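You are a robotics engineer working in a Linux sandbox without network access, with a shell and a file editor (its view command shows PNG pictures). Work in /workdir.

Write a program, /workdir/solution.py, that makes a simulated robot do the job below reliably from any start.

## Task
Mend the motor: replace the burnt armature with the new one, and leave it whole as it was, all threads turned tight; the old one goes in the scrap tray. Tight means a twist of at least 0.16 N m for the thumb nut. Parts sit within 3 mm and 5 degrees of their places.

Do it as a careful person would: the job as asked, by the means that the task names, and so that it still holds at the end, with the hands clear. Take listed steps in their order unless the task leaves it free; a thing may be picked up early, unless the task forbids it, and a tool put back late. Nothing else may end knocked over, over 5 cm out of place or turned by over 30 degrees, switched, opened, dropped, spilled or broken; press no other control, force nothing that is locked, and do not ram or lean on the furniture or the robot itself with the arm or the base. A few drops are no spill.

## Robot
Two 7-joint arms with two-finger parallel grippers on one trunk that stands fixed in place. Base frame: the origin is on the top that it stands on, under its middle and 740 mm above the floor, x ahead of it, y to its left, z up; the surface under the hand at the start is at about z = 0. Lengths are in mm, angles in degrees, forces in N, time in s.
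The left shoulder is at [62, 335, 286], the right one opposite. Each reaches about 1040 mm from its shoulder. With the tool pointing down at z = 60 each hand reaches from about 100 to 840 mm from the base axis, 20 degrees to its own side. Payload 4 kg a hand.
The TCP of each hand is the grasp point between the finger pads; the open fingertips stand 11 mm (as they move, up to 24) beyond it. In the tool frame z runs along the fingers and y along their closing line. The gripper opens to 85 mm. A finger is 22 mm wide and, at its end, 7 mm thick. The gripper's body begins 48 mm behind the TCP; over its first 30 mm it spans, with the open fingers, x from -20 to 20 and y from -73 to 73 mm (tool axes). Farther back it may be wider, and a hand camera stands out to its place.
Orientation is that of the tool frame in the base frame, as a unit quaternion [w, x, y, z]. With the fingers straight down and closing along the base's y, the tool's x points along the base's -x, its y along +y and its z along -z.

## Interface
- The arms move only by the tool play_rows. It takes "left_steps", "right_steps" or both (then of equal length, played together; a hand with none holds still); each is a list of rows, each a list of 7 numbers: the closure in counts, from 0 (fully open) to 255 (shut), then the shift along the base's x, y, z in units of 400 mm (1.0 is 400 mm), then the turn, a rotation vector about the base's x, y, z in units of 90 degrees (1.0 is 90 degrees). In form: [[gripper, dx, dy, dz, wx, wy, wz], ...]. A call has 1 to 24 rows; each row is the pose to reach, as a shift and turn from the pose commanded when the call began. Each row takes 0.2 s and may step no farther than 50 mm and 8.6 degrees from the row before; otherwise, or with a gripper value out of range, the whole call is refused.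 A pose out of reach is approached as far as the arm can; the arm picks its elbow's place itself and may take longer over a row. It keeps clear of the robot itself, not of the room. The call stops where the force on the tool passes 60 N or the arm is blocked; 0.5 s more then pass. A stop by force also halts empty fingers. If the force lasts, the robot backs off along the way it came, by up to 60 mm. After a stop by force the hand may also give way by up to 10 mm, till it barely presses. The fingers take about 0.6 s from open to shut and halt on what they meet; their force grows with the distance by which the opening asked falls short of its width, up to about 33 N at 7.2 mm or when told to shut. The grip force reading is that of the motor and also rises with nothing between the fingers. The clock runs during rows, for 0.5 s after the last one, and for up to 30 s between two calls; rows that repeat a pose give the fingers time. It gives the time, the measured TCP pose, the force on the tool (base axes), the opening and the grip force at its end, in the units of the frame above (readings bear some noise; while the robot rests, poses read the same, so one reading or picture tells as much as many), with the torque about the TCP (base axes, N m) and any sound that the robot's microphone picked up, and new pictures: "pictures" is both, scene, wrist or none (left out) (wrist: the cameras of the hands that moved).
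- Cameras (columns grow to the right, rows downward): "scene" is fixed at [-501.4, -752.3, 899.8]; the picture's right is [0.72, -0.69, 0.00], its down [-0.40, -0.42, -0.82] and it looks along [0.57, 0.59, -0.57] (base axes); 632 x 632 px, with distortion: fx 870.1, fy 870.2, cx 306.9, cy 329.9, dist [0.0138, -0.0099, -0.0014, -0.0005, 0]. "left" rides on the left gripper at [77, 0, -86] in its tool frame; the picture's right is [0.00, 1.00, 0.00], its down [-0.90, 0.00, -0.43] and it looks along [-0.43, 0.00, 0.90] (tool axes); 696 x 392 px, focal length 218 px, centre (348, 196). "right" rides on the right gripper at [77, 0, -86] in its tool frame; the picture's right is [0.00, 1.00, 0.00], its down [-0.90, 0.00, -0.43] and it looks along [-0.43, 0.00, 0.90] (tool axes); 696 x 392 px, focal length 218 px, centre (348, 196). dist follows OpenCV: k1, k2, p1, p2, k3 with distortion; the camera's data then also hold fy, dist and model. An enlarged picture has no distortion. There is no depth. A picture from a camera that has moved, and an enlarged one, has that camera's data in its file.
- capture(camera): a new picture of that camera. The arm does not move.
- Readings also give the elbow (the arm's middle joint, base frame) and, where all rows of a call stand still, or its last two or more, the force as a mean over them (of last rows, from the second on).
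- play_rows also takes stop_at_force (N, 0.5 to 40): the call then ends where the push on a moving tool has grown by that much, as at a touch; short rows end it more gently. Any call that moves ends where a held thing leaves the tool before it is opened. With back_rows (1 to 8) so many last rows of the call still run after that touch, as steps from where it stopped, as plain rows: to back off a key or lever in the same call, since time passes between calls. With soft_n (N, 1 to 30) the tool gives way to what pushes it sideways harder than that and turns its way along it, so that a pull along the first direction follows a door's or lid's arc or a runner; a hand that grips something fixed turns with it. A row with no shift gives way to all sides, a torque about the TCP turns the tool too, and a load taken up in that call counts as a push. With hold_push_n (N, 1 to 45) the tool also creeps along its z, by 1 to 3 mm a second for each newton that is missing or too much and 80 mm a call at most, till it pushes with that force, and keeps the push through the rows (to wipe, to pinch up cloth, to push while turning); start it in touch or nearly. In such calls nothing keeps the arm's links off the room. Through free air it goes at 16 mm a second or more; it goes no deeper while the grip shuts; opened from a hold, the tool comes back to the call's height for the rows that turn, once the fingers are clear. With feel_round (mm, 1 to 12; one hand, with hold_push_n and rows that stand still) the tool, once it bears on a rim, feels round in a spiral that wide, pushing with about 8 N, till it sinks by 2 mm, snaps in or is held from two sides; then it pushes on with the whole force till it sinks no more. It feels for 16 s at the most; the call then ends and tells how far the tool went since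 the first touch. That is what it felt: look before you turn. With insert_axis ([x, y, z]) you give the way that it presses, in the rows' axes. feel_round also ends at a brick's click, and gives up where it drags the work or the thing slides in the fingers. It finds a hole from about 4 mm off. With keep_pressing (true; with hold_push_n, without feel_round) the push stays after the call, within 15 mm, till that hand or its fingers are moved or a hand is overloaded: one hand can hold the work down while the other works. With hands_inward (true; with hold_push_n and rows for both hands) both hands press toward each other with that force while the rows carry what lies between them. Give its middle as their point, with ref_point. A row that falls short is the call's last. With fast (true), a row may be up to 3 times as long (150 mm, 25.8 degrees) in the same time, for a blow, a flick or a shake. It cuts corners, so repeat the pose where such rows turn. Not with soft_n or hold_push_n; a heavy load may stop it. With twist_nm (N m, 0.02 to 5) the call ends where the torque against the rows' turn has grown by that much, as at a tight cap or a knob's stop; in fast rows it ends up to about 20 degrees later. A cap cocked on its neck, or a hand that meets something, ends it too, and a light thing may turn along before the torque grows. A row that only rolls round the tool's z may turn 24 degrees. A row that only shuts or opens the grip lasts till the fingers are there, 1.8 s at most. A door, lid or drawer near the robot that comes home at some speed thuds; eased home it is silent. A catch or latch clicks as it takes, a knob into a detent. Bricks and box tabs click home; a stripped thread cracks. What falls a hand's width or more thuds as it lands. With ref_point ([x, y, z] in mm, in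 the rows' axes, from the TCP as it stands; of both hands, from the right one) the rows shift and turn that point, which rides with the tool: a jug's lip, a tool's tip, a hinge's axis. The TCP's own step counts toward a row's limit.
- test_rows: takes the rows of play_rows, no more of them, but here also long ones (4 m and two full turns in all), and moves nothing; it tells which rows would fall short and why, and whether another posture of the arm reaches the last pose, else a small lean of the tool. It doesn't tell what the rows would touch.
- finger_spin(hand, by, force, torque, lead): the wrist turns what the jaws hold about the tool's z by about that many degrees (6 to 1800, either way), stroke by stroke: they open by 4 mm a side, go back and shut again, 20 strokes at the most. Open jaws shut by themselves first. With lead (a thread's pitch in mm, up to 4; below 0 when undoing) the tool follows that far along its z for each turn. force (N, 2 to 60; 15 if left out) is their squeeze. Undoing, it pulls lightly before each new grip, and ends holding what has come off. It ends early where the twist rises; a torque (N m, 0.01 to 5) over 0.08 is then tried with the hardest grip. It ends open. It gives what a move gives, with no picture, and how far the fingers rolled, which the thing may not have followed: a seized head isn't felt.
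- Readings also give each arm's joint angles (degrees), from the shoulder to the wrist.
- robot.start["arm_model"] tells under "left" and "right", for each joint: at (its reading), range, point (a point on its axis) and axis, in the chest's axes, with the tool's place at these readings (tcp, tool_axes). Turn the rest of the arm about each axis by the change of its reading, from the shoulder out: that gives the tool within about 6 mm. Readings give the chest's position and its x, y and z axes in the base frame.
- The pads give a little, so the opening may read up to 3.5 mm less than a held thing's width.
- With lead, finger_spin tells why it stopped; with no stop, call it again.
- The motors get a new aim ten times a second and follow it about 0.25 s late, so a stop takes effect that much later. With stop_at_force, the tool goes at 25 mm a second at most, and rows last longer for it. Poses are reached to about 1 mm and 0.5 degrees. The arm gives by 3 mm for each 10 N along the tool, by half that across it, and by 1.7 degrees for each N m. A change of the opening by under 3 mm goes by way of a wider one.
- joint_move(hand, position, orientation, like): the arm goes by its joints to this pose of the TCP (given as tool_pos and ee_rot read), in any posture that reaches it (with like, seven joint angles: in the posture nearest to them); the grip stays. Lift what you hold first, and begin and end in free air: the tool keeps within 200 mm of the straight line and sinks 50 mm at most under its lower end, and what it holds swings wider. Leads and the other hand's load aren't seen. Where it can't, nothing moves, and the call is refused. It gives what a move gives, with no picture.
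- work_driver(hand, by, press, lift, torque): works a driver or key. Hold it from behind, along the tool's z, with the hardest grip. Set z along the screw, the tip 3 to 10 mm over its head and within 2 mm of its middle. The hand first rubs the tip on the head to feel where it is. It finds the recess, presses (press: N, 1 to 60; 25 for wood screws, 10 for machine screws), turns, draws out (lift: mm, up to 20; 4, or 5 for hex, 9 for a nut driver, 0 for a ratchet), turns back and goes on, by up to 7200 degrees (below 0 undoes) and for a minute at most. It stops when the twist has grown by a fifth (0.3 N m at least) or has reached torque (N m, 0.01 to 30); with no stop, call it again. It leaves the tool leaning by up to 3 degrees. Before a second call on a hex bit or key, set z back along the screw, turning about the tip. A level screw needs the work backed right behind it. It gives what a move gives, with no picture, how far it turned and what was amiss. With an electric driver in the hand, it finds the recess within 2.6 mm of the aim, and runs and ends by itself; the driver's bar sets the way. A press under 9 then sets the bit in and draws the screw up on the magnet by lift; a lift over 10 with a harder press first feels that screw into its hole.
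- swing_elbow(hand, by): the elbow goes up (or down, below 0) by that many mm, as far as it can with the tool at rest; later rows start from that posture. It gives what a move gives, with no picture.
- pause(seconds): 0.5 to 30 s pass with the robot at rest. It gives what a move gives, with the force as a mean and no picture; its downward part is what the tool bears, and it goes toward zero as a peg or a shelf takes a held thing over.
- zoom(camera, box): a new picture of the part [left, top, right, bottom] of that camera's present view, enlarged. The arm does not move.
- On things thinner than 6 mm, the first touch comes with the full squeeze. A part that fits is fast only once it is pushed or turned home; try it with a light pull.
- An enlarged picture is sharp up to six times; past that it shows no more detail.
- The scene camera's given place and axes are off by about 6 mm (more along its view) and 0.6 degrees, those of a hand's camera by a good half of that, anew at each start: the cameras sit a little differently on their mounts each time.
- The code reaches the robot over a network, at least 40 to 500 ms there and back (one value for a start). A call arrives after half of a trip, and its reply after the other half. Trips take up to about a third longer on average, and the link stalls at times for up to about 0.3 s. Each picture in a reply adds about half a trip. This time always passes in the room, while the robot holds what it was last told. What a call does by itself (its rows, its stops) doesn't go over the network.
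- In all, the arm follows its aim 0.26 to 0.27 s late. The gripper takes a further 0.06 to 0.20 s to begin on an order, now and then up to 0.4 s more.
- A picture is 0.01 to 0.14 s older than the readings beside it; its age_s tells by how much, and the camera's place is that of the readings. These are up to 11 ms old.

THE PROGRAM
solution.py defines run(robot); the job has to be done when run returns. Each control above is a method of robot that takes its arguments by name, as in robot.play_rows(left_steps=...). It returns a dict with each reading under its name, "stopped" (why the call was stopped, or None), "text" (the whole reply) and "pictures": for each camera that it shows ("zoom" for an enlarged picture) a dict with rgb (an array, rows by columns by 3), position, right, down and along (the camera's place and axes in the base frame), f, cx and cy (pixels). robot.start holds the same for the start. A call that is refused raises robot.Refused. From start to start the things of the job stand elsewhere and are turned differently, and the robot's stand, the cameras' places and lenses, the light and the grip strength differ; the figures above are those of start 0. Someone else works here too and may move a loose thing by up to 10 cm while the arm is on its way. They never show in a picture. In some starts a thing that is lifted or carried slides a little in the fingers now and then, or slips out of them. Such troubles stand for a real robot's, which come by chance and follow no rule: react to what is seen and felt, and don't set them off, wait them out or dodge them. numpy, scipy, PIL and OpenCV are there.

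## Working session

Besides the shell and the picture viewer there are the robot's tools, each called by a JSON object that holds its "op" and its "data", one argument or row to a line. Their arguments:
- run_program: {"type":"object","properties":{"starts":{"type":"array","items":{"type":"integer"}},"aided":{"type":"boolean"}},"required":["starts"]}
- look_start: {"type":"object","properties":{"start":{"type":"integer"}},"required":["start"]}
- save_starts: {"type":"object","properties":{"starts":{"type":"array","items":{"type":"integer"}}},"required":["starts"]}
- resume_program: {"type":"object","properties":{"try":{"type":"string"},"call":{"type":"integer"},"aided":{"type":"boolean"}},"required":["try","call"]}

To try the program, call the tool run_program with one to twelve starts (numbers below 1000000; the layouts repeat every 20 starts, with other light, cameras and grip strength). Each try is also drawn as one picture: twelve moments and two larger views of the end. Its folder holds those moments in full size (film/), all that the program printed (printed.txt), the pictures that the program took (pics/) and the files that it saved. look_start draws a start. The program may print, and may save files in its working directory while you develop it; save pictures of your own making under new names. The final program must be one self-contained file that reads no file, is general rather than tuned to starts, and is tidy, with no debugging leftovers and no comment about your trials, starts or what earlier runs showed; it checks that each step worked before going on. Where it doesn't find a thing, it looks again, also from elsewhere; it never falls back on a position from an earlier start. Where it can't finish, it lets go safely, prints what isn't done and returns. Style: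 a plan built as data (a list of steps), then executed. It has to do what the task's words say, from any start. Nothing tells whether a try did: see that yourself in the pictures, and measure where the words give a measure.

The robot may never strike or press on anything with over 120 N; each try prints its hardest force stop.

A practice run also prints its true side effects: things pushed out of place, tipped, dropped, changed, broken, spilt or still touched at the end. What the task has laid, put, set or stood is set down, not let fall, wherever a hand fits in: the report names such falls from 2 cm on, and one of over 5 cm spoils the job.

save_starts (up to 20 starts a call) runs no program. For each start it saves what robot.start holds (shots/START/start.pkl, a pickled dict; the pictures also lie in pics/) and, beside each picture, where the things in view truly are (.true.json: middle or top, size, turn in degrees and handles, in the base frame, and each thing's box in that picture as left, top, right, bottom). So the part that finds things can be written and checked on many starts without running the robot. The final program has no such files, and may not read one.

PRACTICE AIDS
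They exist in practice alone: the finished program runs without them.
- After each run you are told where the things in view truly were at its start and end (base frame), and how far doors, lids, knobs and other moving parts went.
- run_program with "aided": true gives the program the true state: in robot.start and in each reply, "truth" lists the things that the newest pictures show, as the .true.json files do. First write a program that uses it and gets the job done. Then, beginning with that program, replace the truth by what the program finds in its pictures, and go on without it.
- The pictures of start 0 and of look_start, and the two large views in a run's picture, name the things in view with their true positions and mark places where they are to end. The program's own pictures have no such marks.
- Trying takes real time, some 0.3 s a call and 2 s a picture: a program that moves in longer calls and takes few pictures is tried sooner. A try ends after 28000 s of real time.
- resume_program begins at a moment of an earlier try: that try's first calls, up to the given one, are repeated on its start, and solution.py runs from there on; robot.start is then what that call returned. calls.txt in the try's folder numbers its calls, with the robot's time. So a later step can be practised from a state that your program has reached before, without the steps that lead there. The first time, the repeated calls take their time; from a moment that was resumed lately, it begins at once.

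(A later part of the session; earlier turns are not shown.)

```bash
cd /workdir && cat dev/p1_motion.py
```

```text
"""Mend the motor: swap the burnt armature for the new one and close the motor up again.

Lengths are in mm, angles in degrees, forces in N, twists in N m, all in the base frame.
"""
from dataclasses import dataclass
from functools import partial
from typing import Callable

import cv2
import numpy as np
from scipy.ndimage import distance_transform_edt
from scipy.optimize import least_squares
from scipy.spatial.transform import Rotation

X, Y, Z, YAW = range(4)
UP = np.array([0.0, 0.0, 1.0])


class Setback(Exception):
    """A step did not work; the step may be begun again."""


def wrap(angle, period=360.0):
    """The smallest turn that does the same as angle to a thing that looks the same after each period."""
    return (angle + period / 2) % period - period / 2


def bearing(vector):
    return float(np.degrees(np.arctan2(vector[1], vector[0])))


def level(angle):
    """The level unit vector with this bearing."""
    return np.array([np.cos(np.radians(angle)), np.sin(np.radians(angle)), 0.0])


def at_height(point, z):
    return np.array([point[0], point[1], z], float)


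def apart(a, b):
    """The level distance between two points."""
    return float(np.hypot(a[0] - b[0], a[1] - b[1]))


def turned(angle):
    return Rotation.from_euler("z", angle, degrees=True)


def tool_turn(heading, lean=0.0):
    """The tool pointing down with its camera toward heading, the fingers leaning that way by lean."""
    cos, sin = np.cos(np.radians(lean)), np.sin(np.radians(lean))
    x, z = cos * level(heading) + sin * UP, sin * level(heading) - cos * UP
    return Rotation.from_matrix(np.column_stack([x, np.cross(z, x), z]))


def in_camera(points, tcp, tool_axes, mount):
    """The points in the axes (right, down, along) of a camera; mount is its place and rotation vector on the tool."""
    return ((points - tcp) @ tool_axes - mount[:3]) @ Rotation.from_rotvec(mount[3:], degrees=True).as_matrix()


# ---------------------------------------------------------------------------------------------
# The arms
# ---------------------------------------------------------------------------------------------

UPPER_ARM, FOREARM, WRIST_TO_TCP = 420.8, 314.3, 309.5
FULL_GAP = 85.0
BEND_RANGE = 110.0      # how far the wrist is bent
ROLL_RANGE = 140.0      # how far the last joint is used, either way
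ROLL_STEP = 12.0        # per row; the last joint does this alone, faster rolls swing the elbow
HIGH = 380.0            # a TCP height above everything on the bench
PARKED_JOINTS = [-10.0, 13.0, 0.0, 78.0, 0.0, 89.0, 0.0]


class Link:
    """The robot with its newest readings."""

    def __init__(self, robot):
        self.robot = robot
        self.reading = robot.start

    def call(self, control, **arguments):
        reply = getattr(self.robot, control)(**arguments)
        if "left_tool_pos" in reply:
            self.reading = reply
        return reply


class Arm:
    """One arm, moved by absolute poses. aim and aim_turn follow the pose that is commanded."""

    def __init__(self, link, side):
        self.link, self.side = link, side
        self.sign = 1.0 if side == "right" else -1.0
        points = np.array(link.robot.start["arm_model"][side]["point"], float)
        self.shoulder = at_height(points[0], points[1][2]) + link.reading["chest position"]
        self.opening = self.gap
        self.aim, self.aim_turn = self.pos, self.turn
        self.camera = link.robot.start["pictures"][side]
        axes = Rotation.from_matrix(np.transpose([self.camera[name] for name in ("right", "down", "along")]))
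        self.mount = np.append(self.turn.inv().apply(self.camera["position"] - self.pos),
                               (self.turn.inv() * axes).as_rotvec(degrees=True))

    def read(self, name):
        return np.array(self.link.reading[f"{self.side}_{name}"], float)

    @property
    def pos(self):
        return self.read("tool_pos")

    @property
    def turn(self):
        return Rotation.from_quat(self.read("ee_rot")[[1, 2, 3, 0]])

    @property
    def gap(self):
        return float(self.read("finger_gap"))

    @property
    def force(self):
        mean = f"{self.side}_mean force" in self.link.reading
        return self.read("mean force" if mean else "contact_force")

    @property
    def heading(self):
        return bearing(self.aim_turn.apply([0, 1, 0])) + 90.0

    def azimuth(self, point):
        return bearing(np.subtract(point[:2], self.shoulder[:2]))

    def roll(self, point, heading):
        """About how far the last joint is from its middle in this pose."""
        return wrap(heading - self.azimuth(point))

    def toward(self, point, nearest, farthest, z):
        """The place at height z over point, or as near to that as these distances from the shoulder allow."""
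        out = np.clip(apart(point, self.shoulder), nearest, farthest)
        return at_height(self.shoulder + out * level(self.azimuth(point)), z)

    def reaches(self, point, heading, lean=0.0):
        """Whether a pose is within the range of the joints, with the elbow up and the wrist clear of both shoulders."""
        fingers = tool_turn(heading, lean).apply([0, 0, 1])
        wrist = point - WRIST_TO_TCP * fingers
        span = np.linalg.norm(wrist - self.shoulder)
        if not 268 < span < 712 or min(apart(wrist, self.shoulder * [1, side, 1]) for side in (1, -1)) < 190:
            return False
        slope = (np.arcsin((wrist - self.shoulder)[Z] / span)
                 - np.arccos((span ** 2 + FOREARM ** 2 - UPPER_ARM ** 2) / (2 * span * FOREARM)))
        forearm = np.cos(slope) * level(self.azimuth(wrist)) + np.sin(slope) * UP
        return np.degrees(np.arccos(forearm @ fingers)) < BEND_RANGE and abs(self.roll(wrist, heading)) <= ROLL_RANGE

    def play(self, poses, **options):
        """Plays (opening, position, turn) rows. Returns why they were stopped, or None."""
        for first in range(0, len(poses), 24):
            part = poses[first:first + 24]
            rows, before = [], np.zeros(3)
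            for opening, point, turn in part:
                swing = (turn * self.aim_turn.inv()).as_rotvec(degrees=True)
                if np.linalg.norm(swing - before) > 180:
                    swing *= 1 - 360 / np.linalg.norm(swing)
                before = swing
                rows.append([float(np.clip(255 * (1 - opening / FULL_GAP), 0, 255)),
                             *((point - self.aim) / 400).tolist(), *(swing / 90).tolist()])
            reply = self.link.call("play_rows", **{f"{self.side}_steps": rows}, **options)
            self.opening, end, end_turn = part[-1]
            stopped = reply["stopped"]
            fell_short = "out of reach" in reply["text"] and np.linalg.norm(self.pos - end) > 3
            if stopped and "on the row's line" in stopped:
                way = (end - self.aim) / max(np.linalg.norm(end - self.aim), 1e-9)
                self.aim = self.aim + way * (way @ (self.pos - self.aim))
                if (end_turn * self.aim_turn.inv()).magnitude() > 1e-3:
                    self.aim_turn = self.turn
            elif stopped or fell_short or "hold_push_n" in options:
                self.aim, self.aim_turn = self.pos, self.turn
            else:
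                self.aim, self.aim_turn = end, end_turn
            if stopped and "left the tool" in stopped:
                raise Setback(f"what the {self.side} hand held has slipped out")
            if fell_short and not stopped:
                raise Setback(f"the {self.side} arm fell short of its aim")
            if stopped:
                return stopped
        return None

    def line(self, point, step=25.0, turn=None, **options):
        """A straight move, in rows of at most step."""
        point, start, start_turn = np.asarray(point, float), self.aim, self.aim_turn
        swing = np.zeros(3) if turn is None else (turn * start_turn.inv()).as_rotvec()
        count = max(np.linalg.norm(point - start) / step, np.degrees(np.linalg.norm(swing)) / 6, 1)
        shares = np.linspace(0, 1, int(np.ceil(count)) + 1)[1:]
        return self.play([(self.opening, start + (point - start) * share,
                           Rotation.from_rotvec(swing * share) * start_turn) for share in shares], **options)

    def go(self, point, step=25.0, turn=None):
        """A straight move through free air."""
        if self.line(point, step, turn):
            raise Setback(f"the {self.side} hand met something on its way")

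    def feel(self, z, force, step=1.5):
        """Goes straight up or down to z, or till it touches something. Tells whether it did."""
        return bool(self.line(at_height(self.aim, z), step, stop_at_force=force))

    def rise(self, z, step=25.0):
        if self.aim[Z] < z:
            self.go(at_height(self.aim, z), step)

    def travel(self, point, heading, lean=0.0, step=40.0):
        """Swings round the shoulder to a pose, with a soft start and end."""
        def polar(where, way, tilt):
            return np.array([self.azimuth(where), apart(where, self.shoulder), where[Z], self.roll(where, way), tilt])

        def pose(values):
            azimuth, radius, z, roll, tilt = values
            return self.opening, at_height(self.shoulder + radius * level(azimuth), z), tool_turn(azimuth + roll, tilt)

        tilt_now = np.degrees(np.arcsin(self.aim_turn.apply([1, 0, 0])[2]))
        start, end = polar(self.aim, self.heading, tilt_now), polar(point, heading, lean)
        change = end - start
        length = np.linalg.norm([np.radians(change[0]) * max(start[1], end[1]), change[1], change[2]])
        angle = np.hypot(change[0] + change[3], change[4])
        count = int(np.ceil(1.3 * max(length / step, angle / 7.5, 1)))
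        speeds = np.minimum(1, np.minimum(np.arange(count) + 0.5, count - 0.5 - np.arange(count)) / (0.2 * count))
        poses = [pose(start + change * share) for share in np.cumsum(speeds) / speeds.sum()]
        if self.play(poses):
            raise Setback(f"the {self.side} hand met something on its way")
        self.trim()

    def withdraw(self, length):
        """Draws a leaning hand back along its fingers, then up, and sets it upright."""
        self.go(self.aim - self.aim_turn.apply([0, 0, length]), 10)
        self.rise(220)
        self.travel(self.toward(self.aim, 260, 520, 260), self.heading)

    def trim(self):
        """The joints stick a little, so no one reading gives the commanded pose: leans toward each."""
        self.aim = self.aim + 0.35 * (self.pos - self.aim)
        self.aim_turn = Rotation.from_rotvec(0.35 * (self.turn * self.aim_turn.inv()).as_rotvec()) * self.aim_turn

    def align(self, point, within=0.45):
        """Brings the measured TCP over point. The joints stick, so small errors are taken by halves."""
        for _ in range(5):
            miss = apart(self.pos, point)
            if miss < within:
                break
            self.go(self.aim + at_height(point - self.pos, 0) * max(0.5, 1 - 0.5 / miss), 5)
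        self.aim = at_height(self.pos, self.aim[Z])

    def grip(self, opening):
        self.play([(opening, self.aim, self.aim_turn)])

    def rolling(self, opening, roll, lift=0.0):
        """The rows that turn the last joint to roll on the spot, rising by lift meanwhile."""
        start = self.roll(self.aim, self.heading)
        shares = np.linspace(0, 1, int(np.ceil(abs(roll - start) / ROLL_STEP)) + 1)[1:]
        return [(opening, self.aim + lift * share * UP, turned((roll - start) * share) * self.aim_turn)
                for share in shares]

    def look(self, point, radius):
        """An enlarged picture of what lies within radius of point."""
        local = in_camera(point, self.pos, self.turn.as_matrix(), self.mount)
        size = np.array(self.camera["rgb"].shape[1::-1])
        middle = self.camera["f"] * local[:2] / local[Z] + [self.camera["cx"], self.camera["cy"]]
        half = max(self.camera["f"] * radius * np.linalg.norm(local) / local[Z] ** 2, 25)
        middle = np.clip(middle, 10, size - 10)
        box = np.append(np.maximum(middle - half, 0), np.minimum(middle + half, size))
        reply = self.link.call("zoom", camera=self.side, box=[int(edge) for edge in box])
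        return View(reply["pictures"]["zoom"], self)

    def park(self):
        """Draws the hand up and takes it aside by the joints, which sets the elbow upright again."""
        azimuth = -10.0 * self.sign
        point = at_height(self.shoulder + 410 * level(azimuth), HIGH)
        if np.linalg.norm(self.pos - point) < 10:
            return
        self.rise(260, 40)
        self.travel(self.toward(self.aim, 260, 480, HIGH), self.heading)
        try:
            self.link.call("joint_move", hand=self.side, position=point.tolist(), like=PARKED_JOINTS,
                           orientation=tool_turn(azimuth).as_quat()[[3, 0, 1, 2]].tolist())
            self.aim, self.aim_turn = self.pos, self.turn
        except self.link.robot.Refused:
            self.travel(point, azimuth)
```

```bash
cd /workdir && cat dev/p2_vision.py
```

```text
# ---------------------------------------------------------------------------------------------
# Seeing. A pose is [x, y, z, yaw] of a thing's foot.
# ---------------------------------------------------------------------------------------------

MOUNT_STIFFNESS = np.array([0.4, 0.4, 0.4, 6, 6, 6])     # how far the given place of a camera is trusted


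def pose_at(point, yaw=0.0):
    return np.array([point[X], point[Y], point[Z], yaw], float)


def placed(pose, points):
    return turned(pose[YAW]).apply(points) + pose[:3]


def circle(radius, z, x=0.0, y=0.0, count=32, arc=(0, 360)):
    """Edge points, each with its direction: rows of [x, y, z, dx, dy, dz]."""
    angles = np.linspace(*arc, 2 * count + 1)[1::2]
    return np.array([[*(radius * level(angle) + [x, y, z]), *level(angle + 90)] for angle in angles])


def segment(start, end, count):
    way = np.subtract(end, start) / np.linalg.norm(np.subtract(end, start))
    return np.array([[*point, *way] for point in np.linspace(start, end, count)])


def hoop(radius, x, z):
    """The top of a circle round a level axis that runs along x at height z."""
    return circle(radius, x, z, count=10, arc=(-70, 70))[:, [2, 1, 0, 5, 4, 3]]


def rectangle(length, width, z, spacing=4):
    x, y = length / 2, width / 2
    return np.vstack([mirrored(segment((2 - x, y, z), (x - 2, y, z), length // spacing), Y),
                      mirrored(segment((x, 2 - y, z), (x, y - 2, z), width // spacing + 2), X)])


def mirrored(edges, axis):
    flip = np.ones(6)
    flip[[axis, axis + 3]] = -1
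    return np.vstack([edges, edges * flip])


def shifted(edges, by):
    return edges + [*by, 0, 0, 0]


def grid(middle, reach, step, z):
    """Level points round middle, as an array of x by y by 3."""
    xs, ys = (middle[k] + step * np.arange(-int(reach[k] / step), int(reach[k] / step) + 1) for k in (X, Y))
    return np.stack(np.broadcast_arrays(xs[:, None], ys[None, :], float(z)), axis=2)


class View:
    """An enlarged picture of a hand's camera (these have no distortion), placed by the tool's reading."""

    def __init__(self, picture, arm):
        self.arm, self.tcp, self.tool_axes = arm, arm.pos, arm.turn.as_matrix()
        self.focal, self.middle = picture["f"], np.array([picture["cx"], picture["cy"]]) - 0.5
        self.rgb = cv2.GaussianBlur(picture["rgb"].astype(np.float32), (0, 0), 0.8)

    def project(self, points, mount=None):
        local = in_camera(points, self.tcp, self.tool_axes, self.arm.mount if mount is None else mount)
        return self.middle + self.focal * local[..., :2] / np.maximum(local[..., 2:], 1.0)

    def scale(self, point):
        """Pixels to a millimetre there."""
        return self.focal / max(in_camera(point, self.tcp, self.tool_axes, self.arm.mount)[Z], 1.0)

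    def colours(self, points, grain=0.0):
        """The colours at an array of points, averaged over about grain mm; nan outside the picture."""
        blur = 0.4 * grain * self.scale(points.reshape(-1, 3).mean(axis=0))
        return sample(cv2.GaussianBlur(self.rgb, (0, 0), min(blur, 8)) if blur > 0.5 else self.rgb,
                      self.project(points))

    def tints(self, points, grain):
        """How much redder, brighter and bluer the points look than most of the picture, which is the mat."""
        ratios = np.log((self.colours(points, grain) + 4) / (np.median(self.rgb[::4, ::4], axis=(0, 1)) + 4))
        red, green, blue = np.moveaxis(ratios, -1, 0)
        return red - green, green, blue - green

    def shows_mat(self, points):
        redder, brighter, bluer = self.tints(points, 3.0)
        return (redder < 0.17) & (redder + bluer < 0.14) & (bluer > -0.25) & (brighter < 0.5) & (brighter > -1.2)

    def edge_field(self, points, step):
        """On a level grid: how surely there is an edge, as a complex number with twice its bearing."""
        rgb = self.colours(points, step)
        along_x, along_y = (cv2.Sobel(rgb, cv2.CV_32F, k, 1 - k, scale=1 / 8) for k in (0, 1))
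        slope = along_x + 1j * along_y
        weight = 1 / ((np.abs(slope) ** 2).sum(axis=2) + (4 + 2 * step) ** 2)
        return (weight * (slope ** 2).sum(axis=2)).astype(np.complex64)

    def match_edges(self, pose, edges, reach):
        """For each edge point: the strongest edge within reach across it, its normal and its weight."""
        points, ways = placed(pose, edges[:, :3]), turned(pose[YAW]).apply(edges[:, 3:])
        pixels = self.project(points)
        along = self.project(points + 0.1 * ways) - pixels
        normals = along[:, ::-1] * [-1, 1] / np.linalg.norm(along, axis=1, keepdims=True)
        scale = self.scale(points.mean(axis=0))
        span = int(4 * max(reach * scale, 2.0)) + 3
        offsets = np.arange(-span, span + 1) / 4
        profiles = sample(self.rgb, pixels[:, None] + offsets[None, :, None] * normals[:, None])
        slopes = np.nan_to_num(np.linalg.norm(profiles[:, 6:] - profiles[:, :-6], axis=2)) / 1.5
        best = slopes.argmax(axis=1)
        inside = (best > 0) & (best < slopes.shape[1] - 1) & ~np.isnan(profiles).any(axis=(1, 2))
        weights = inside * np.clip((slopes.max(axis=1) - 2) / 8, 0, 1)
        return pixels + offsets[3 + best, None] * normals, normals / scale, weights

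    def misses(self, pose, edges, match, mount=None):
        """How far the edge points lie beside their matches, in mm."""
        targets, normals, _ = match
        return ((self.project(placed(pose, edges[:, :3]), mount) - targets) * normals).sum(axis=1)


def sample(image, pixels):
    return cv2.remap(image, pixels.astype(np.float32), None, cv2.INTER_LINEAR,
                     borderMode=cv2.BORDER_CONSTANT, borderValue=[np.nan] * 3)


def warm(view, points, step):
    """How surely the points show brass, copper or red."""
    return np.clip((view.tints(points, step)[0] - 0.1) / 0.2, 0, 1)


def unlike_mat(view, points, step):
    """How surely the points show something other than the mat."""
    return np.where(np.isnan(view.colours(points, step)[..., 0]), np.nan, ~view.shows_mat(points))


@dataclass
class Shape:
    """How a thing looks in its own frame: its edges, and spots that have a tint."""
    edges: np.ndarray
    spots: np.ndarray = None
    tint: Callable = warm


def search(views, shape, middle, reach, step, yaws=(0.0,), avoid=()):
    """The level pose within reach of middle where the shape shows best in the views, and its score (1 at most)."""
    edges, spots = shape.edges, np.empty((0, 6)) if shape.spots is None else shape.spots
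    margin = int(np.linalg.norm(np.vstack([edges, spots])[:, :2], axis=1).max() / step) + 2
    places = grid(middle, reach, step, middle[Z])
    rows, columns = places.shape[:2]

    def layer(field, z):
        """A field at this height, as a mean over the views that show each place."""
        wide = np.array([rows // 2 + margin + 0.5, columns // 2 + margin + 0.5]) * step
        values = np.array([field(view, grid(middle, wide, step, middle[Z] + z), step) for view in views])
        counts = np.maximum((~np.isnan(values)).sum(axis=0), min(len(views), 2))
        return np.nansum(values, axis=0) / counts.astype(np.float32)

    def mean_over(points, yaw, fields, factors):
        cells = np.rint(turned(yaw).apply(points[:, :3])[:, :2] / step).astype(int) + margin
        return sum((fields[z][i:i + rows, j:j + columns] * factor).real
                   for (i, j), z, factor in zip(cells, points[:, Z].round(), factors)) / len(points)

    edge_layers = {z: layer(View.edge_field, z) for z in set(edges[:, Z].round())}
    tint_layers = {z: layer(shape.tint, z) for z in set(spots[:, Z].round())}
    best = (None, -np.inf)
    for yaw in yaws:
        ways = turned(yaw).apply(edges[:, 3:])
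        score = mean_over(edges, yaw, edge_layers, ((ways[:, Y] + 1j * ways[:, X]) ** 2).astype(np.complex64))
        if len(spots):
            score *= mean_over(spots, yaw, tint_layers, np.ones(len(spots), np.float32))
        for point in avoid:
            score[np.linalg.norm(places[..., :2] - point[:2], axis=2) < 15] = -1
        peak = np.unravel_index(score.argmax(), score.shape)
        if score[peak] > best[1]:
            best = (pose_at(places[peak], yaw), float(score[peak]))
    return best


def search_heights(views, shape, middle, reach, step, yaws):
    """The same for cameras that are not gauged yet, which misjudge heights."""
    return max((search(views, shape, middle[:3] + lift * UP, reach, step, yaws) for lift in (-10, -5, 0, 5, 10)),
               key=lambda found: found[1])


def refine(views, edges, pose, free, reaches=(1.0, 0.6)):
    """Fits the free parts of the pose to the edges. Returns it with the share of edge points that agree."""
    free = list(free)

    def with_values(values):
        trial = pose.copy()
        trial[free] = values
        return trial

    for reach in reaches:
        matches = [view.match_edges(pose, edges, reach) for view in views]
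        start = pose[free]
        fit = least_squares(lambda values: np.concatenate(
            [view.misses(with_values(values), edges, match) * match[2] for view, match in zip(views, matches)]
            + [0.02 * (values - start)]), start, loss="cauchy", f_scale=reach / 3)
        pose = with_values(fit.x)
    agree = [(np.abs(view.misses(pose, edges, match)) < reaches[-1] / 2) & (match[2] > 0.2)
             for view, match in zip(views, matches)]
    return pose, float(np.mean(agree))


def fit_mount(views, shape, pose):
    """Finds how a camera sits on its hand, and the level pose of a thing that all its views show.

    Returns the mount, the pose and the share of edge points that agree.
    """
    given, edges = views[0].arm.mount, shape.edges
    matches = []
    for view in views:
        seen, _ = search_heights([view], shape, pose, (16, 16), 0.7, pose[YAW] + np.arange(-6, 7, 2))
        seen, _ = refine([view], edges, seen, (X, Y, Z, YAW), (2.0, 1.2, 0.8))
        matches.append(view.match_edges(seen, edges, 0.6))
    weights = np.concatenate([match[2] for match in matches])

    def level_pose(values):
        return pose_at([values[6], values[7], pose[Z]], values[8])

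    def misses(values):
        return np.concatenate([view.misses(level_pose(values), edges, match, values[:6])
                               for view, match in zip(views, matches)])

    values = least_squares(lambda trial: np.append(weights * misses(trial), MOUNT_STIFFNESS * (trial[:6] - given)),
                           np.append(given, pose[[X, Y, YAW]])).x
    return values[:6], level_pose(values), float(np.mean((np.abs(misses(values)) < 0.6) & (weights > 0.2)))
```

```bash
cd /workdir && sed -n 1,420p dev/p3_job.py
```

```text
# ---------------------------------------------------------------------------------------------
# The things of the job
# ---------------------------------------------------------------------------------------------

STUD_OFFSET, STUD_TOP, MOTOR_TOP = 36.0, 143.0, 146.0
BRACKET_SEAT, NUT_SEAT, ARMATURE_SEAT = 122.0, 132.0, 16.0
NUT_LOOSE = 138.5       # the foot of a nut that rests on the start of the thread
THREAD_PITCH = 1.0
TIGHT = 0.25            # well over the 0.16 asked for
TRAY_HALF, TRAY_RIM, TRAY_FLOOR = np.array([85.0, 50.0]), 28.0, 4.0
SHAFT_RADIUS, CORE_RADIUS = 4.0, 17.5
CORE_END, PINCH = 22.0, 97.0    # from an armature's tip: where its core begins, and where the pads hold it
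CORE_MIDDLE = 52.0              # where they take a lying one
RECOGNISED = 0.55               # the share of a thing's edges that a picture has to show

NUT_EDGES = np.vstack([circle(11.9, 14), circle(3.45, 14, count=20)])
BOSS_EDGES = np.vstack([circle(10.7, 14), circle(8.45, 14), circle(4.7, 14, count=20)])
PLATE_EDGES = np.vstack([rectangle(96, 26, 10), mirrored(circle(3.4, 10, STUD_OFFSET, count=20), X)])
ARMATURE_EDGES = np.vstack([circle(11.3, 103.7, count=40), circle(3.95, 117, count=20)])
LYING_EDGES = shifted(mirrored(np.vstack(      # round the middle of its core, with x toward the tip
    [segment((-start, radius, 0), (-end, radius, 0), count)
     for start, end, radius, count in ((2, 12, 3.8, 4), (37, 68, 17, 10), (88, 102, 11, 7), (107, 116, 3.8, 4))]
    + [segment((-along, 0.7, radius - 0.2), (-along, 4.5, radius - 0.4), 4)
       for along, radius in ((34.5, 17), (69.5, 17), (103.7, 11))]), Y), (CORE_MIDDLE, 0, CORE_RADIUS))

MOTOR = Shape(np.vstack([mirrored(shifted(NUT_EDGES, (STUD_OFFSET, 0, NUT_SEAT)), X),
                         shifted(BOSS_EDGES, (0, 0, BRACKET_SEAT)),
                         mirrored(segment((-22, 13, NUT_SEAT), (22, 13, NUT_SEAT), 12), Y)]))
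TRAY = Shape(np.vstack([mirrored(segment((-70, 49, TRAY_RIM), (70, 49, TRAY_RIM), 28), Y),
                        mirrored(segment((84, -35, TRAY_RIM), (84, 35, TRAY_RIM), 20), X)]),
             mirrored(mirrored(segment((10, 35, 15), (70, 35, 15), 5), X), Y))


@dataclass(eq=False)
class Kind:
    """A sort of part, in one way of resting."""
    edges: np.ndarray
    spots: np.ndarray       # points on it that show its tint
    period: float           # it looks the same after this turn; 0 if it is round
    height: float
    radius: float
    grip_z: float           # the TCP's height over its foot
    width: float            # between the pads
    entry: float = 0.0      # the height of its foot where it begins to enter its seat
    push: float = 0.0       # what it takes to seat it
    leeway: float = 0.9     # how far to either side of its edges they are looked for
    rolled: "Kind" = None   # if it has fallen: how it rests after a quarter turn that takes its x down
    swerve: float = 0.0     # and by how much its yaw then differs

    @property
    def free(self):
        """What there is to measure of its pose."""
        return (X, Y, YAW) if self.period else (X, Y)

    def look(self, arm, pose, reach):
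        low, high = self.edges[:, :3].min(axis=0), self.edges[:, :3].max(axis=0)
        return arm.look(placed(pose, (low + high) / 2), (high - low).max() / 2 + reach + 6)

    def fit(self, view, pose, reach, swing):
        """Its best pose in the view, within reach and swing of the given one, and the share of edges that agree."""
        yaws = pose[YAW] + (np.arange(-swing, swing + 1, 1.5) if self.period else np.zeros(1))
        pose, _ = search([view], Shape(self.edges), pose, (reach, reach), 0.5, yaws)
        return refine([view], self.edges, pose, self.free, (1.3 * self.leeway, self.leeway))

    def measure(self, view, pose, reach):
        """Its pose in the view, if it is about as given; else None."""
        pose, agree = self.fit(view, pose, reach, 9)
        return pose if agree > RECOGNISED else None


NUT = Kind(NUT_EDGES, circle(8, 14, count=8), period=0, height=14, radius=12, grip_z=28, width=23.6,
           entry=STUD_TOP, push=4)
NUT_ON_RIM = Kind(np.vstack([mirrored(hoop(11.7, 4.8, 12), X), hoop(7.3, 8.8, 12),
                             mirrored(segment((-3.5, 11.7, 12), (3.5, 11.7, 12), 5), Y)]),
                  segment((0, -6, 22), (0, 6, 22), 4), period=360, height=24, radius=14, grip_z=28, width=23.6,
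                  leeway=1.2, rolled=NUT)
NUT_FLIPPED = Kind(np.vstack([circle(11.9, 10, count=24), circle(7.2, 14), circle(3.6, 14, count=12)]),
                   circle(9, 10, count=8), period=0, height=14, radius=12, grip_z=26, width=23.6, rolled=NUT_ON_RIM)

BRACKET = Kind(np.vstack([PLATE_EDGES, BOSS_EDGES]), mirrored(segment((15, 0, 10), (28, 0, 10), 4), X), period=180,
               height=14, radius=50, grip_z=25, width=26, entry=STUD_TOP, push=6)
BRACKET_ON_END = Kind(rectangle(10, 26, 96, 2), segment((0, -9, 96), (0, 9, 96), 4), period=180, height=96, radius=14,
                      grip_z=100, width=26, rolled=BRACKET)
BRACKET_FLIPPED = Kind(np.vstack([shifted(PLATE_EDGES, (0, 0, 4)), circle(4.7, 14, count=20)]), BRACKET.spots,
                       period=180, height=14, radius=50, grip_z=27, width=26, rolled=BRACKET_ON_END)
BRACKET_ON_SIDE = Kind(np.vstack([shifted(rectangle(96, 10, 26), (0, -2, 0)), segment((-6, 7, 22), (6, 7, 22), 10)]),
                       segment((-40, -2, 26), (40, -2, 26), 8), period=360, height=26, radius=50, grip_z=28, width=12,
                       rolled=BRACKET_ON_END, swerve=-90)

ARMATURE = Kind(ARMATURE_EDGES, np.vstack([circle(8, 103.7, count=8), circle(13, 78, count=8)]), period=0,
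                height=118, radius=18, grip_z=112, width=22.7, entry=95, push=10)
LYING = Kind(LYING_EDGES, np.vstack([segment((-49, 0, 29), (-22, 0, 29), 6), segment((21, 0, 31), (28, 0, 31), 2)]),
             period=360, height=35, radius=60, grip_z=30.5, width=34.5, leeway=1.8, rolled=ARMATURE)


@dataclass(eq=False)
class Part:
    name: str
    kinds: tuple                # the ways in which it may rest, the proper one first
    tint: Callable
    kind: Kind = None
    home: np.ndarray = None     # its pose in the whole motor
    pose: np.ndarray = None     # where it was last seen or put
    lost: bool = False
    holder: Arm = None
    in_hand: float = 0.0        # its yaw from the holder's heading
    below: float = 0.0          # its foot under the holder's TCP

    def __post_init__(self):
        self.kind = self.kinds[0]

    @property
    def on_bench(self):
        return not self.holder and not self.lost and self.pose is not None and self.pose[Z] <= TRAY_FLOOR

    @property
    def top(self):
        return self.pose[:3] + self.kind.height * UP

    @property
    def carry_z(self):
        return MOTOR_TOP + 16 + self.kind.grip_z


def pinch_point(tip, heading, tilt):
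    """Where an armature is pinched while it lies over by tilt, away from heading, having stood upright on tip.

    It rocks first on the rim of its shaft, then on the rim of its core.
    """
    sin, cos = np.sin(np.radians(tilt)), np.cos(np.radians(tilt))
    rims = [(PINCH, SHAFT_RADIUS, SHAFT_RADIUS),
            (PINCH - CORE_END, CORE_RADIUS, SHAFT_RADIUS + np.hypot(CORE_END, CORE_RADIUS - SHAFT_RADIUS))]
    height, back = max((along * cos + radius * sin, pivot + along * sin - radius * cos)
                       for along, radius, pivot in rims)
    return tip - back * level(heading) + height * UP


def tipping_point(tip, heading, lean, tilt):
    """The TCP for that, with the tool leaning toward heading."""
    return pinch_point(tip, heading, tilt) - tool_turn(heading, lean).apply([0, 0, ARMATURE.grip_z - PINCH])


# ---------------------------------------------------------------------------------------------
# Room for the hand
# ---------------------------------------------------------------------------------------------

BENCH_MIDDLE, BENCH_REACH, CELL = np.array([290.0, 0.0, 0.0]), (260.0, 420.0), 5.0


def column(point, radius, top):
    """Points on the outside of an upright cylinder."""
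    return np.vstack([circle(radius, z, point[X], point[Y], count=12)[:, :3] for z in np.arange(top, 0, -15)])


def crowding(obstacles, point, turn, kind):
    """How much the obstacle points crowd the hand, open round a part, in this pose; 0 if they are all well clear."""
    local = turn.inv().apply(obstacles[np.linalg.norm(obstacles - point, axis=1) < 330] - point)
    pad = kind.width / 2 + 8
    boxes = [(-kind.radius, kind.radius, pad + 10, 24), (-20, 20, pad + 20, 6), (-20, 20, pad + 34, -8),
             (-40, 40, 73, -40), (0, 100, 35, -62)]     # in the tool's axes: x from and to, y either way, z up to
    distance = np.min([np.linalg.norm(np.maximum(0, [np.maximum(back - local[:, X], local[:, X] - front),
                                                     np.abs(local[:, Y]) - half, local[:, Z] - end]), axis=0)
                       for back, front, half, end in boxes], axis=0)
    return float((np.maximum(0, 1 - distance / 20) ** 3).sum())


class Bench:
    """What stands where, as last seen."""

    def __init__(self):
        self.cells = grid(BENCH_MIDDLE, BENCH_REACH, CELL, 0.0)
        self.heights = np.zeros(self.cells.shape[:2])
        self.motor = self.tray = None
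        self.nuts = [Part(name, (NUT, NUT_FLIPPED, NUT_ON_RIM), warm) for name in ("first nut", "second nut")]
        self.bracket = Part("end bracket", (BRACKET, BRACKET_FLIPPED, BRACKET_ON_SIDE, BRACKET_ON_END), unlike_mat)
        self.burnt = Part("burnt armature", (ARMATURE, LYING), unlike_mat)
        self.new = Part("new armature", (ARMATURE, LYING), warm)
        self.parts = [*self.nuts, self.bracket, self.burnt, self.new]

    def set_motor(self, pose):
        self.motor = pose
        seats = [(self.nuts[0], -STUD_OFFSET, NUT_SEAT), (self.nuts[1], STUD_OFFSET, NUT_SEAT),
                 (self.bracket, 0, BRACKET_SEAT), (self.burnt, 0, ARMATURE_SEAT), (self.new, 0, ARMATURE_SEAT)]
        for part, along, z in seats:
            part.home = pose_at(placed(pose, [along, 0, z]), pose[YAW])
            if part is not self.new:
                part.pose = part.home

    def held_by(self, arm):
        return next((part for part in self.parts if part.holder is arm), None)

    def loose(self, but=None):
        return [part for part in self.parts if part.on_bench and part is not but]

    def within(self, point, radius):
        return np.linalg.norm(self.cells[..., :2] - point[:2], axis=2) < radius

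    def in_tray(self, points, margin=0.0):
        local = (points[..., :3] - self.tray[:3]) @ turned(self.tray[YAW]).as_matrix()
        return (np.abs(local[..., :2]) < TRAY_HALF + margin).all(axis=-1)

    def carve(self, views):
        """Heights from several views: nothing stands where any of them sees through to the mat."""
        self.heights[:] = 0
        standing = np.ones(self.heights.shape, bool)
        for z in range(0, 260, 20):
            standing &= ~np.any([view.shows_mat(self.cells + z * UP) for view in views], axis=0)
            self.heights += 20 * standing
        self.heights[self.within(self.motor, 62)] = 40
        self.heights[self.in_tray(self.cells, 8)] = 1

    def obstacles(self, target):
        """Points on everything that the hand must miss when it goes for the target part."""
        heights = np.where(self.within(target.pose, target.kind.radius + 14), 0, self.heights)[::2, ::2]
        points = [self.cells[::2, ::2][heights >= z] + z * UP for z in range(20, 261, 20)]
        points += [column((0, 0), 55, 400), column(self.motor, 30, 96), placed(self.tray, TRAY.edges[:, :3])]
        points += [column(nut.home, 10, STUD_TOP) for nut in self.nuts]
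        points += [column(part.pose, CORE_RADIUS, part.top[Z]) if part.kind is ARMATURE
                   else placed(part.pose, part.kind.edges[::4, :3]) for part in self.loose(target)]
        return np.vstack(points)

    def free_spot(self, arm, part):
        """Bare mat near the motor, with room for the part and the hand. The best is kept for the bracket."""
        taken, tall = self.heights > 0, (self.heights > 90) | self.within(self.motor, 45)
        for other in self.loose():
            taken |= self.within(other.pose, other.kind.radius)
            if other.kind is ARMATURE:
                tall |= self.within(other.pose, 25)
        if part.kind is NUT and not self.bracket.on_bench:
            taken |= self.within(self.free_spot(arm, self.bracket), BRACKET.radius)
        room = np.minimum(distance_transform_edt(~taken) * CELL - part.kind.radius,
                          (distance_transform_edt(~tall) * CELL - 45) / 2)
        merit = np.minimum(room, 30) - 0.04 * np.linalg.norm(self.cells - self.motor[:3], axis=2)
        reach = np.linalg.norm(self.cells[..., :2] - arm.shoulder[:2], axis=2)
        central = (self.cells[..., X] >= 175) & (self.cells[..., X] <= 360) & (np.abs(self.cells[..., Y]) <= 310)
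        merit[(reach < 290) | (reach > (480 if part.kind.rolled else 600)) | ~central] = -np.inf
        return self.cells[np.unravel_index(merit.argmax(), merit.shape)]


# ---------------------------------------------------------------------------------------------
# The job
# ---------------------------------------------------------------------------------------------

STROKE = 120.0          # a stroke on a nut runs from this far on one side of the wrist's middle to the other
STROKE_LEAD = 2 * STROKE / 360 * THREAD_PITCH
NUT_OPENING = NUT.width + 11
LIGHT_GRIP = ARMATURE.width - 3.5       # lets an armature swivel between the pads
HOVER = MOTOR_TOP + 44                  # a TCP height at which empty fingers clear the motor
LOOKOUT = 300.0                         # one at which they clear everything
OUTLOOKS = [((310, -250), (253, -50), (253, 150)), ((230, 190), (320, 30), (330, -140), (340, -330)),
            ((200, -100), (170, 40), (150, 200))]
SIDEWAYS = np.arange(-105, 106, 15)     # the rolls of the wrist that are tried for setting a part down
TIPPING = (50.0, -40.0)                 # the leans of a hand before and after it gives a part a quarter turn
PAD_END, PAD_HALF = 22.0, 11.0          # how far a closed pad reaches beyond the TCP, and to either side
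ATTEMPTS = 6


class Job:
    def __init__(self, robot):
        self.link = Link(robot)
        self.right, self.left = Arm(self.link, "right"), Arm(self.link, "left")
        self.bench = Bench()

    def use(self, arm):
        """Clears the other arm away."""
        (self.left if arm is self.right else self.right).park()
        return arm

    # Finding things

    def outlooks(self):
        """Sets of pictures of the whole bench, each from other places than the one before."""
        arm = self.use(self.right)
        if not self.bench.held_by(arm):
            arm.park()
        for places in OUTLOOKS:
            views = []
            for place in places:
                arm.travel(at_height(place, 340), 0.0)
                views.append(arm.look(at_height(place, 0), 225))
            yield views

    def find_motor(self):
        for views in self.outlooks():
            pose, score = search_heights(views, MOTOR, BENCH_MIDDLE, BENCH_REACH, 2.0, np.arange(0, 180, 4))
            if score > 0.45:
                self.bench.set_motor(pose_at(at_height(pose, 0), pose[YAW]))
                return
        raise Setback("the motor is not to be seen")

    def gauge(self, arm):
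        """Measures the motor, and with it how this arm's camera sits."""
        motor, views = self.bench.motor, []
        self.use(arm).rise(LOOKOUT)
        for roll, z, back in ((-125, 310, 100), (-90, 185, 0), (-35, 210, 60), (30, 185, 0), (100, 300, 90)):
            heading = arm.azimuth(motor) + roll
            arm.travel(at_height(motor[:3] - back * level(heading), z), heading)
            views.append(arm.look(at_height(motor, MOTOR_TOP - 6), 56))
        mount, pose, agree = fit_mount(views, MOTOR, motor)
        if agree < 0.7:
            raise Setback("the pictures of the motor don't agree")
        arm.mount = mount
        self.bench.set_motor(pose)

    def surveys(self):
        """The sets of pictures that show the tray; with each, the tray and what else stands about are mapped."""
        for views in self.outlooks():
            tray, score = search(views, TRAY, BENCH_MIDDLE, BENCH_REACH, 2.0, np.arange(0, 180, 2))
            if score > 0.4:
                self.bench.tray = tray
                self.bench.carve(views)
                yield views

    def survey(self):
        if next(self.surveys(), None) is None:
            raise Setback("the tray is not to be seen")

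    def guesses(self, part):
        """How and where a part may rest: as it last did, or as the pictures of the bench suggest."""
        last_yaw = 0.0
        if part.pose is not None:
            last_yaw = part.pose[YAW]
            yield part.kind, part.pose
        for views in self.surveys():
            found = []
            for kind in part.kinds:
                avoid = [other.pose for other in self.bench.loose(part)]
                yaws = last_yaw + np.arange(-kind.period / 2, kind.period / 2 + 1, 3)
                for _ in range(2):
                    pose, score = search(views, Shape(kind.edges, kind.spots, part.tint), BENCH_MIDDLE, BENCH_REACH,
                                         1.5, yaws, avoid)
                    avoid.append(pose)
                    found.append((score, kind, pose))
            for score, kind, pose in sorted(found, key=lambda guess: -guess[0]):
                if score > 0.2:
                    yield kind, pose_at(at_height(pose, TRAY_FLOOR * self.bench.in_tray(pose)), pose[YAW])

    def find(self, part):
        """Tries one guess after another with a look from above."""
        arm = self.use(self.right)
        for kind, pose in self.guesses(part):
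            arm.rise(LOOKOUT, 40)
            arm.travel(arm.toward(pose, 300, 520, LOOKOUT), arm.azimuth(pose))
            view, kinds = kind.look(arm, pose, 12), part.kinds if pose[Z] <= TRAY_FLOOR else [kind]
            pose, agree, kind = max(((*kind.fit(view, pose, 12, kind.period / 2), kind) for kind in kinds),
                                    key=lambda fit: fit[1])
            if agree > RECOGNISED:
                part.kind, part.pose, part.lost = kind, pose, False
                return
        raise Setback(f"the {part.name} is not to be seen")

    def sight(self, arm, part, reach):
        """Measures a part that has to be within reach of where it is thought to be."""
        pose = part.kind.measure(part.kind.look(arm, part.pose, reach), part.pose, reach)
        if pose is None:
            part.lost = True
            raise Setback(f"the {part.name} is not where it was")
        part.pose = pose

    def sight_in_hand(self, part):
        """The pose of a held part, which may have slid down between the pads."""
        arm, kind = part.holder, part.kind
        gripped = pose_at(arm.pos - part.below * UP, arm.heading + part.in_hand)
        view = kind.look(arm, gripped, 10)
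        pose, _ = search([view], Shape(kind.edges), gripped, (16, 16), 0.5, [gripped[YAW]])
        slid, _ = refine([view], kind.edges, pose, (*kind.free, Z), (2.0, 1.2, 0.9))
        pose = kind.measure(view, slid if slid[Z] < gripped[Z] - 2 else pose, 4)
        if pose is None:
            raise Setback(f"the {part.name} does not sit in the fingers as it should")
        part.below = arm.pos[Z] - pose[Z]
        return pose

    def check_seat(self, arm, part):
        """Looks whether a part sits where it was put."""
        put = part.pose
        self.sight(arm, part, 5)
        if apart(part.pose, put) > 2.5:
            raise Setback(f"the {part.name} does not sit as it should")

    def check_tray(self, arm):
        tray = self.bench.tray
        _, score = search([arm.look(tray[:3], 110)], TRAY, tray, (6, 6), 1.5, tray[YAW] + np.arange(-4, 5, 2))
        if score < 0.25:
            arm.rise(self.bench.burnt.carry_z)
            self.survey()
            raise Setback("the tray is not where it was")

    # Taking and putting

    def grips(self, arm, part, foot, headings, leans=(0.0,)):
        """(cost, heading) for each heading at which the arm can work on a part there; room for the hand is cheap."""
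        obstacles, point = self.bench.obstacles(part), foot[:3] + part.kind.grip_z * UP
        return [(sum(crowding(obstacles, point, tool_turn(heading, lean), part.kind) for lean in leans)
                 + abs(arm.roll(point, heading)) / 400, heading) for heading in headings
                if all(arm.reaches(at_height(point, z), heading, lean) for z in (point[Z], HOVER) for lean in leans)
                and arm.reaches(at_height(point, part.carry_z), heading)]

    def roomy_heading(self, arm, part, foot, headings, leans=(0.0,)):
        choices = self.grips(arm, part, foot, headings, leans)
        if not choices:
            raise Setback(f"the place for the {part.name} is out of reach")
        return min(choices)[1]

    def best_grip(self, part, leans):
        """The cost, heading and arm of the best grip on a part. What is in the motor is gripped across the studs."""
        headings = part.pose[YAW] + np.arange(0, 360, 15 if part.on_bench and not part.kind.period else 180)
        choices = [(np.inf, None, None)]
        for arm in (self.right, self.left):
            for cost, heading in self.grips(arm, part, part.pose, headings, leans):
                if part.kind is BRACKET:
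                    cost += 2 * (abs(arm.roll(part.home, heading + part.home[YAW] - part.pose[YAW])) > ROLL_RANGE)
                if arm is self.left:
                    cost += 1000 if part is self.bench.burnt else 1
                choices.append((cost, heading, arm))
        return min(choices, key=lambda choice: choice[0])

    def approach(self, part, leans=(0.0,)):
        """Brings the better placed hand over a part, square to it. Returns its arm."""
```

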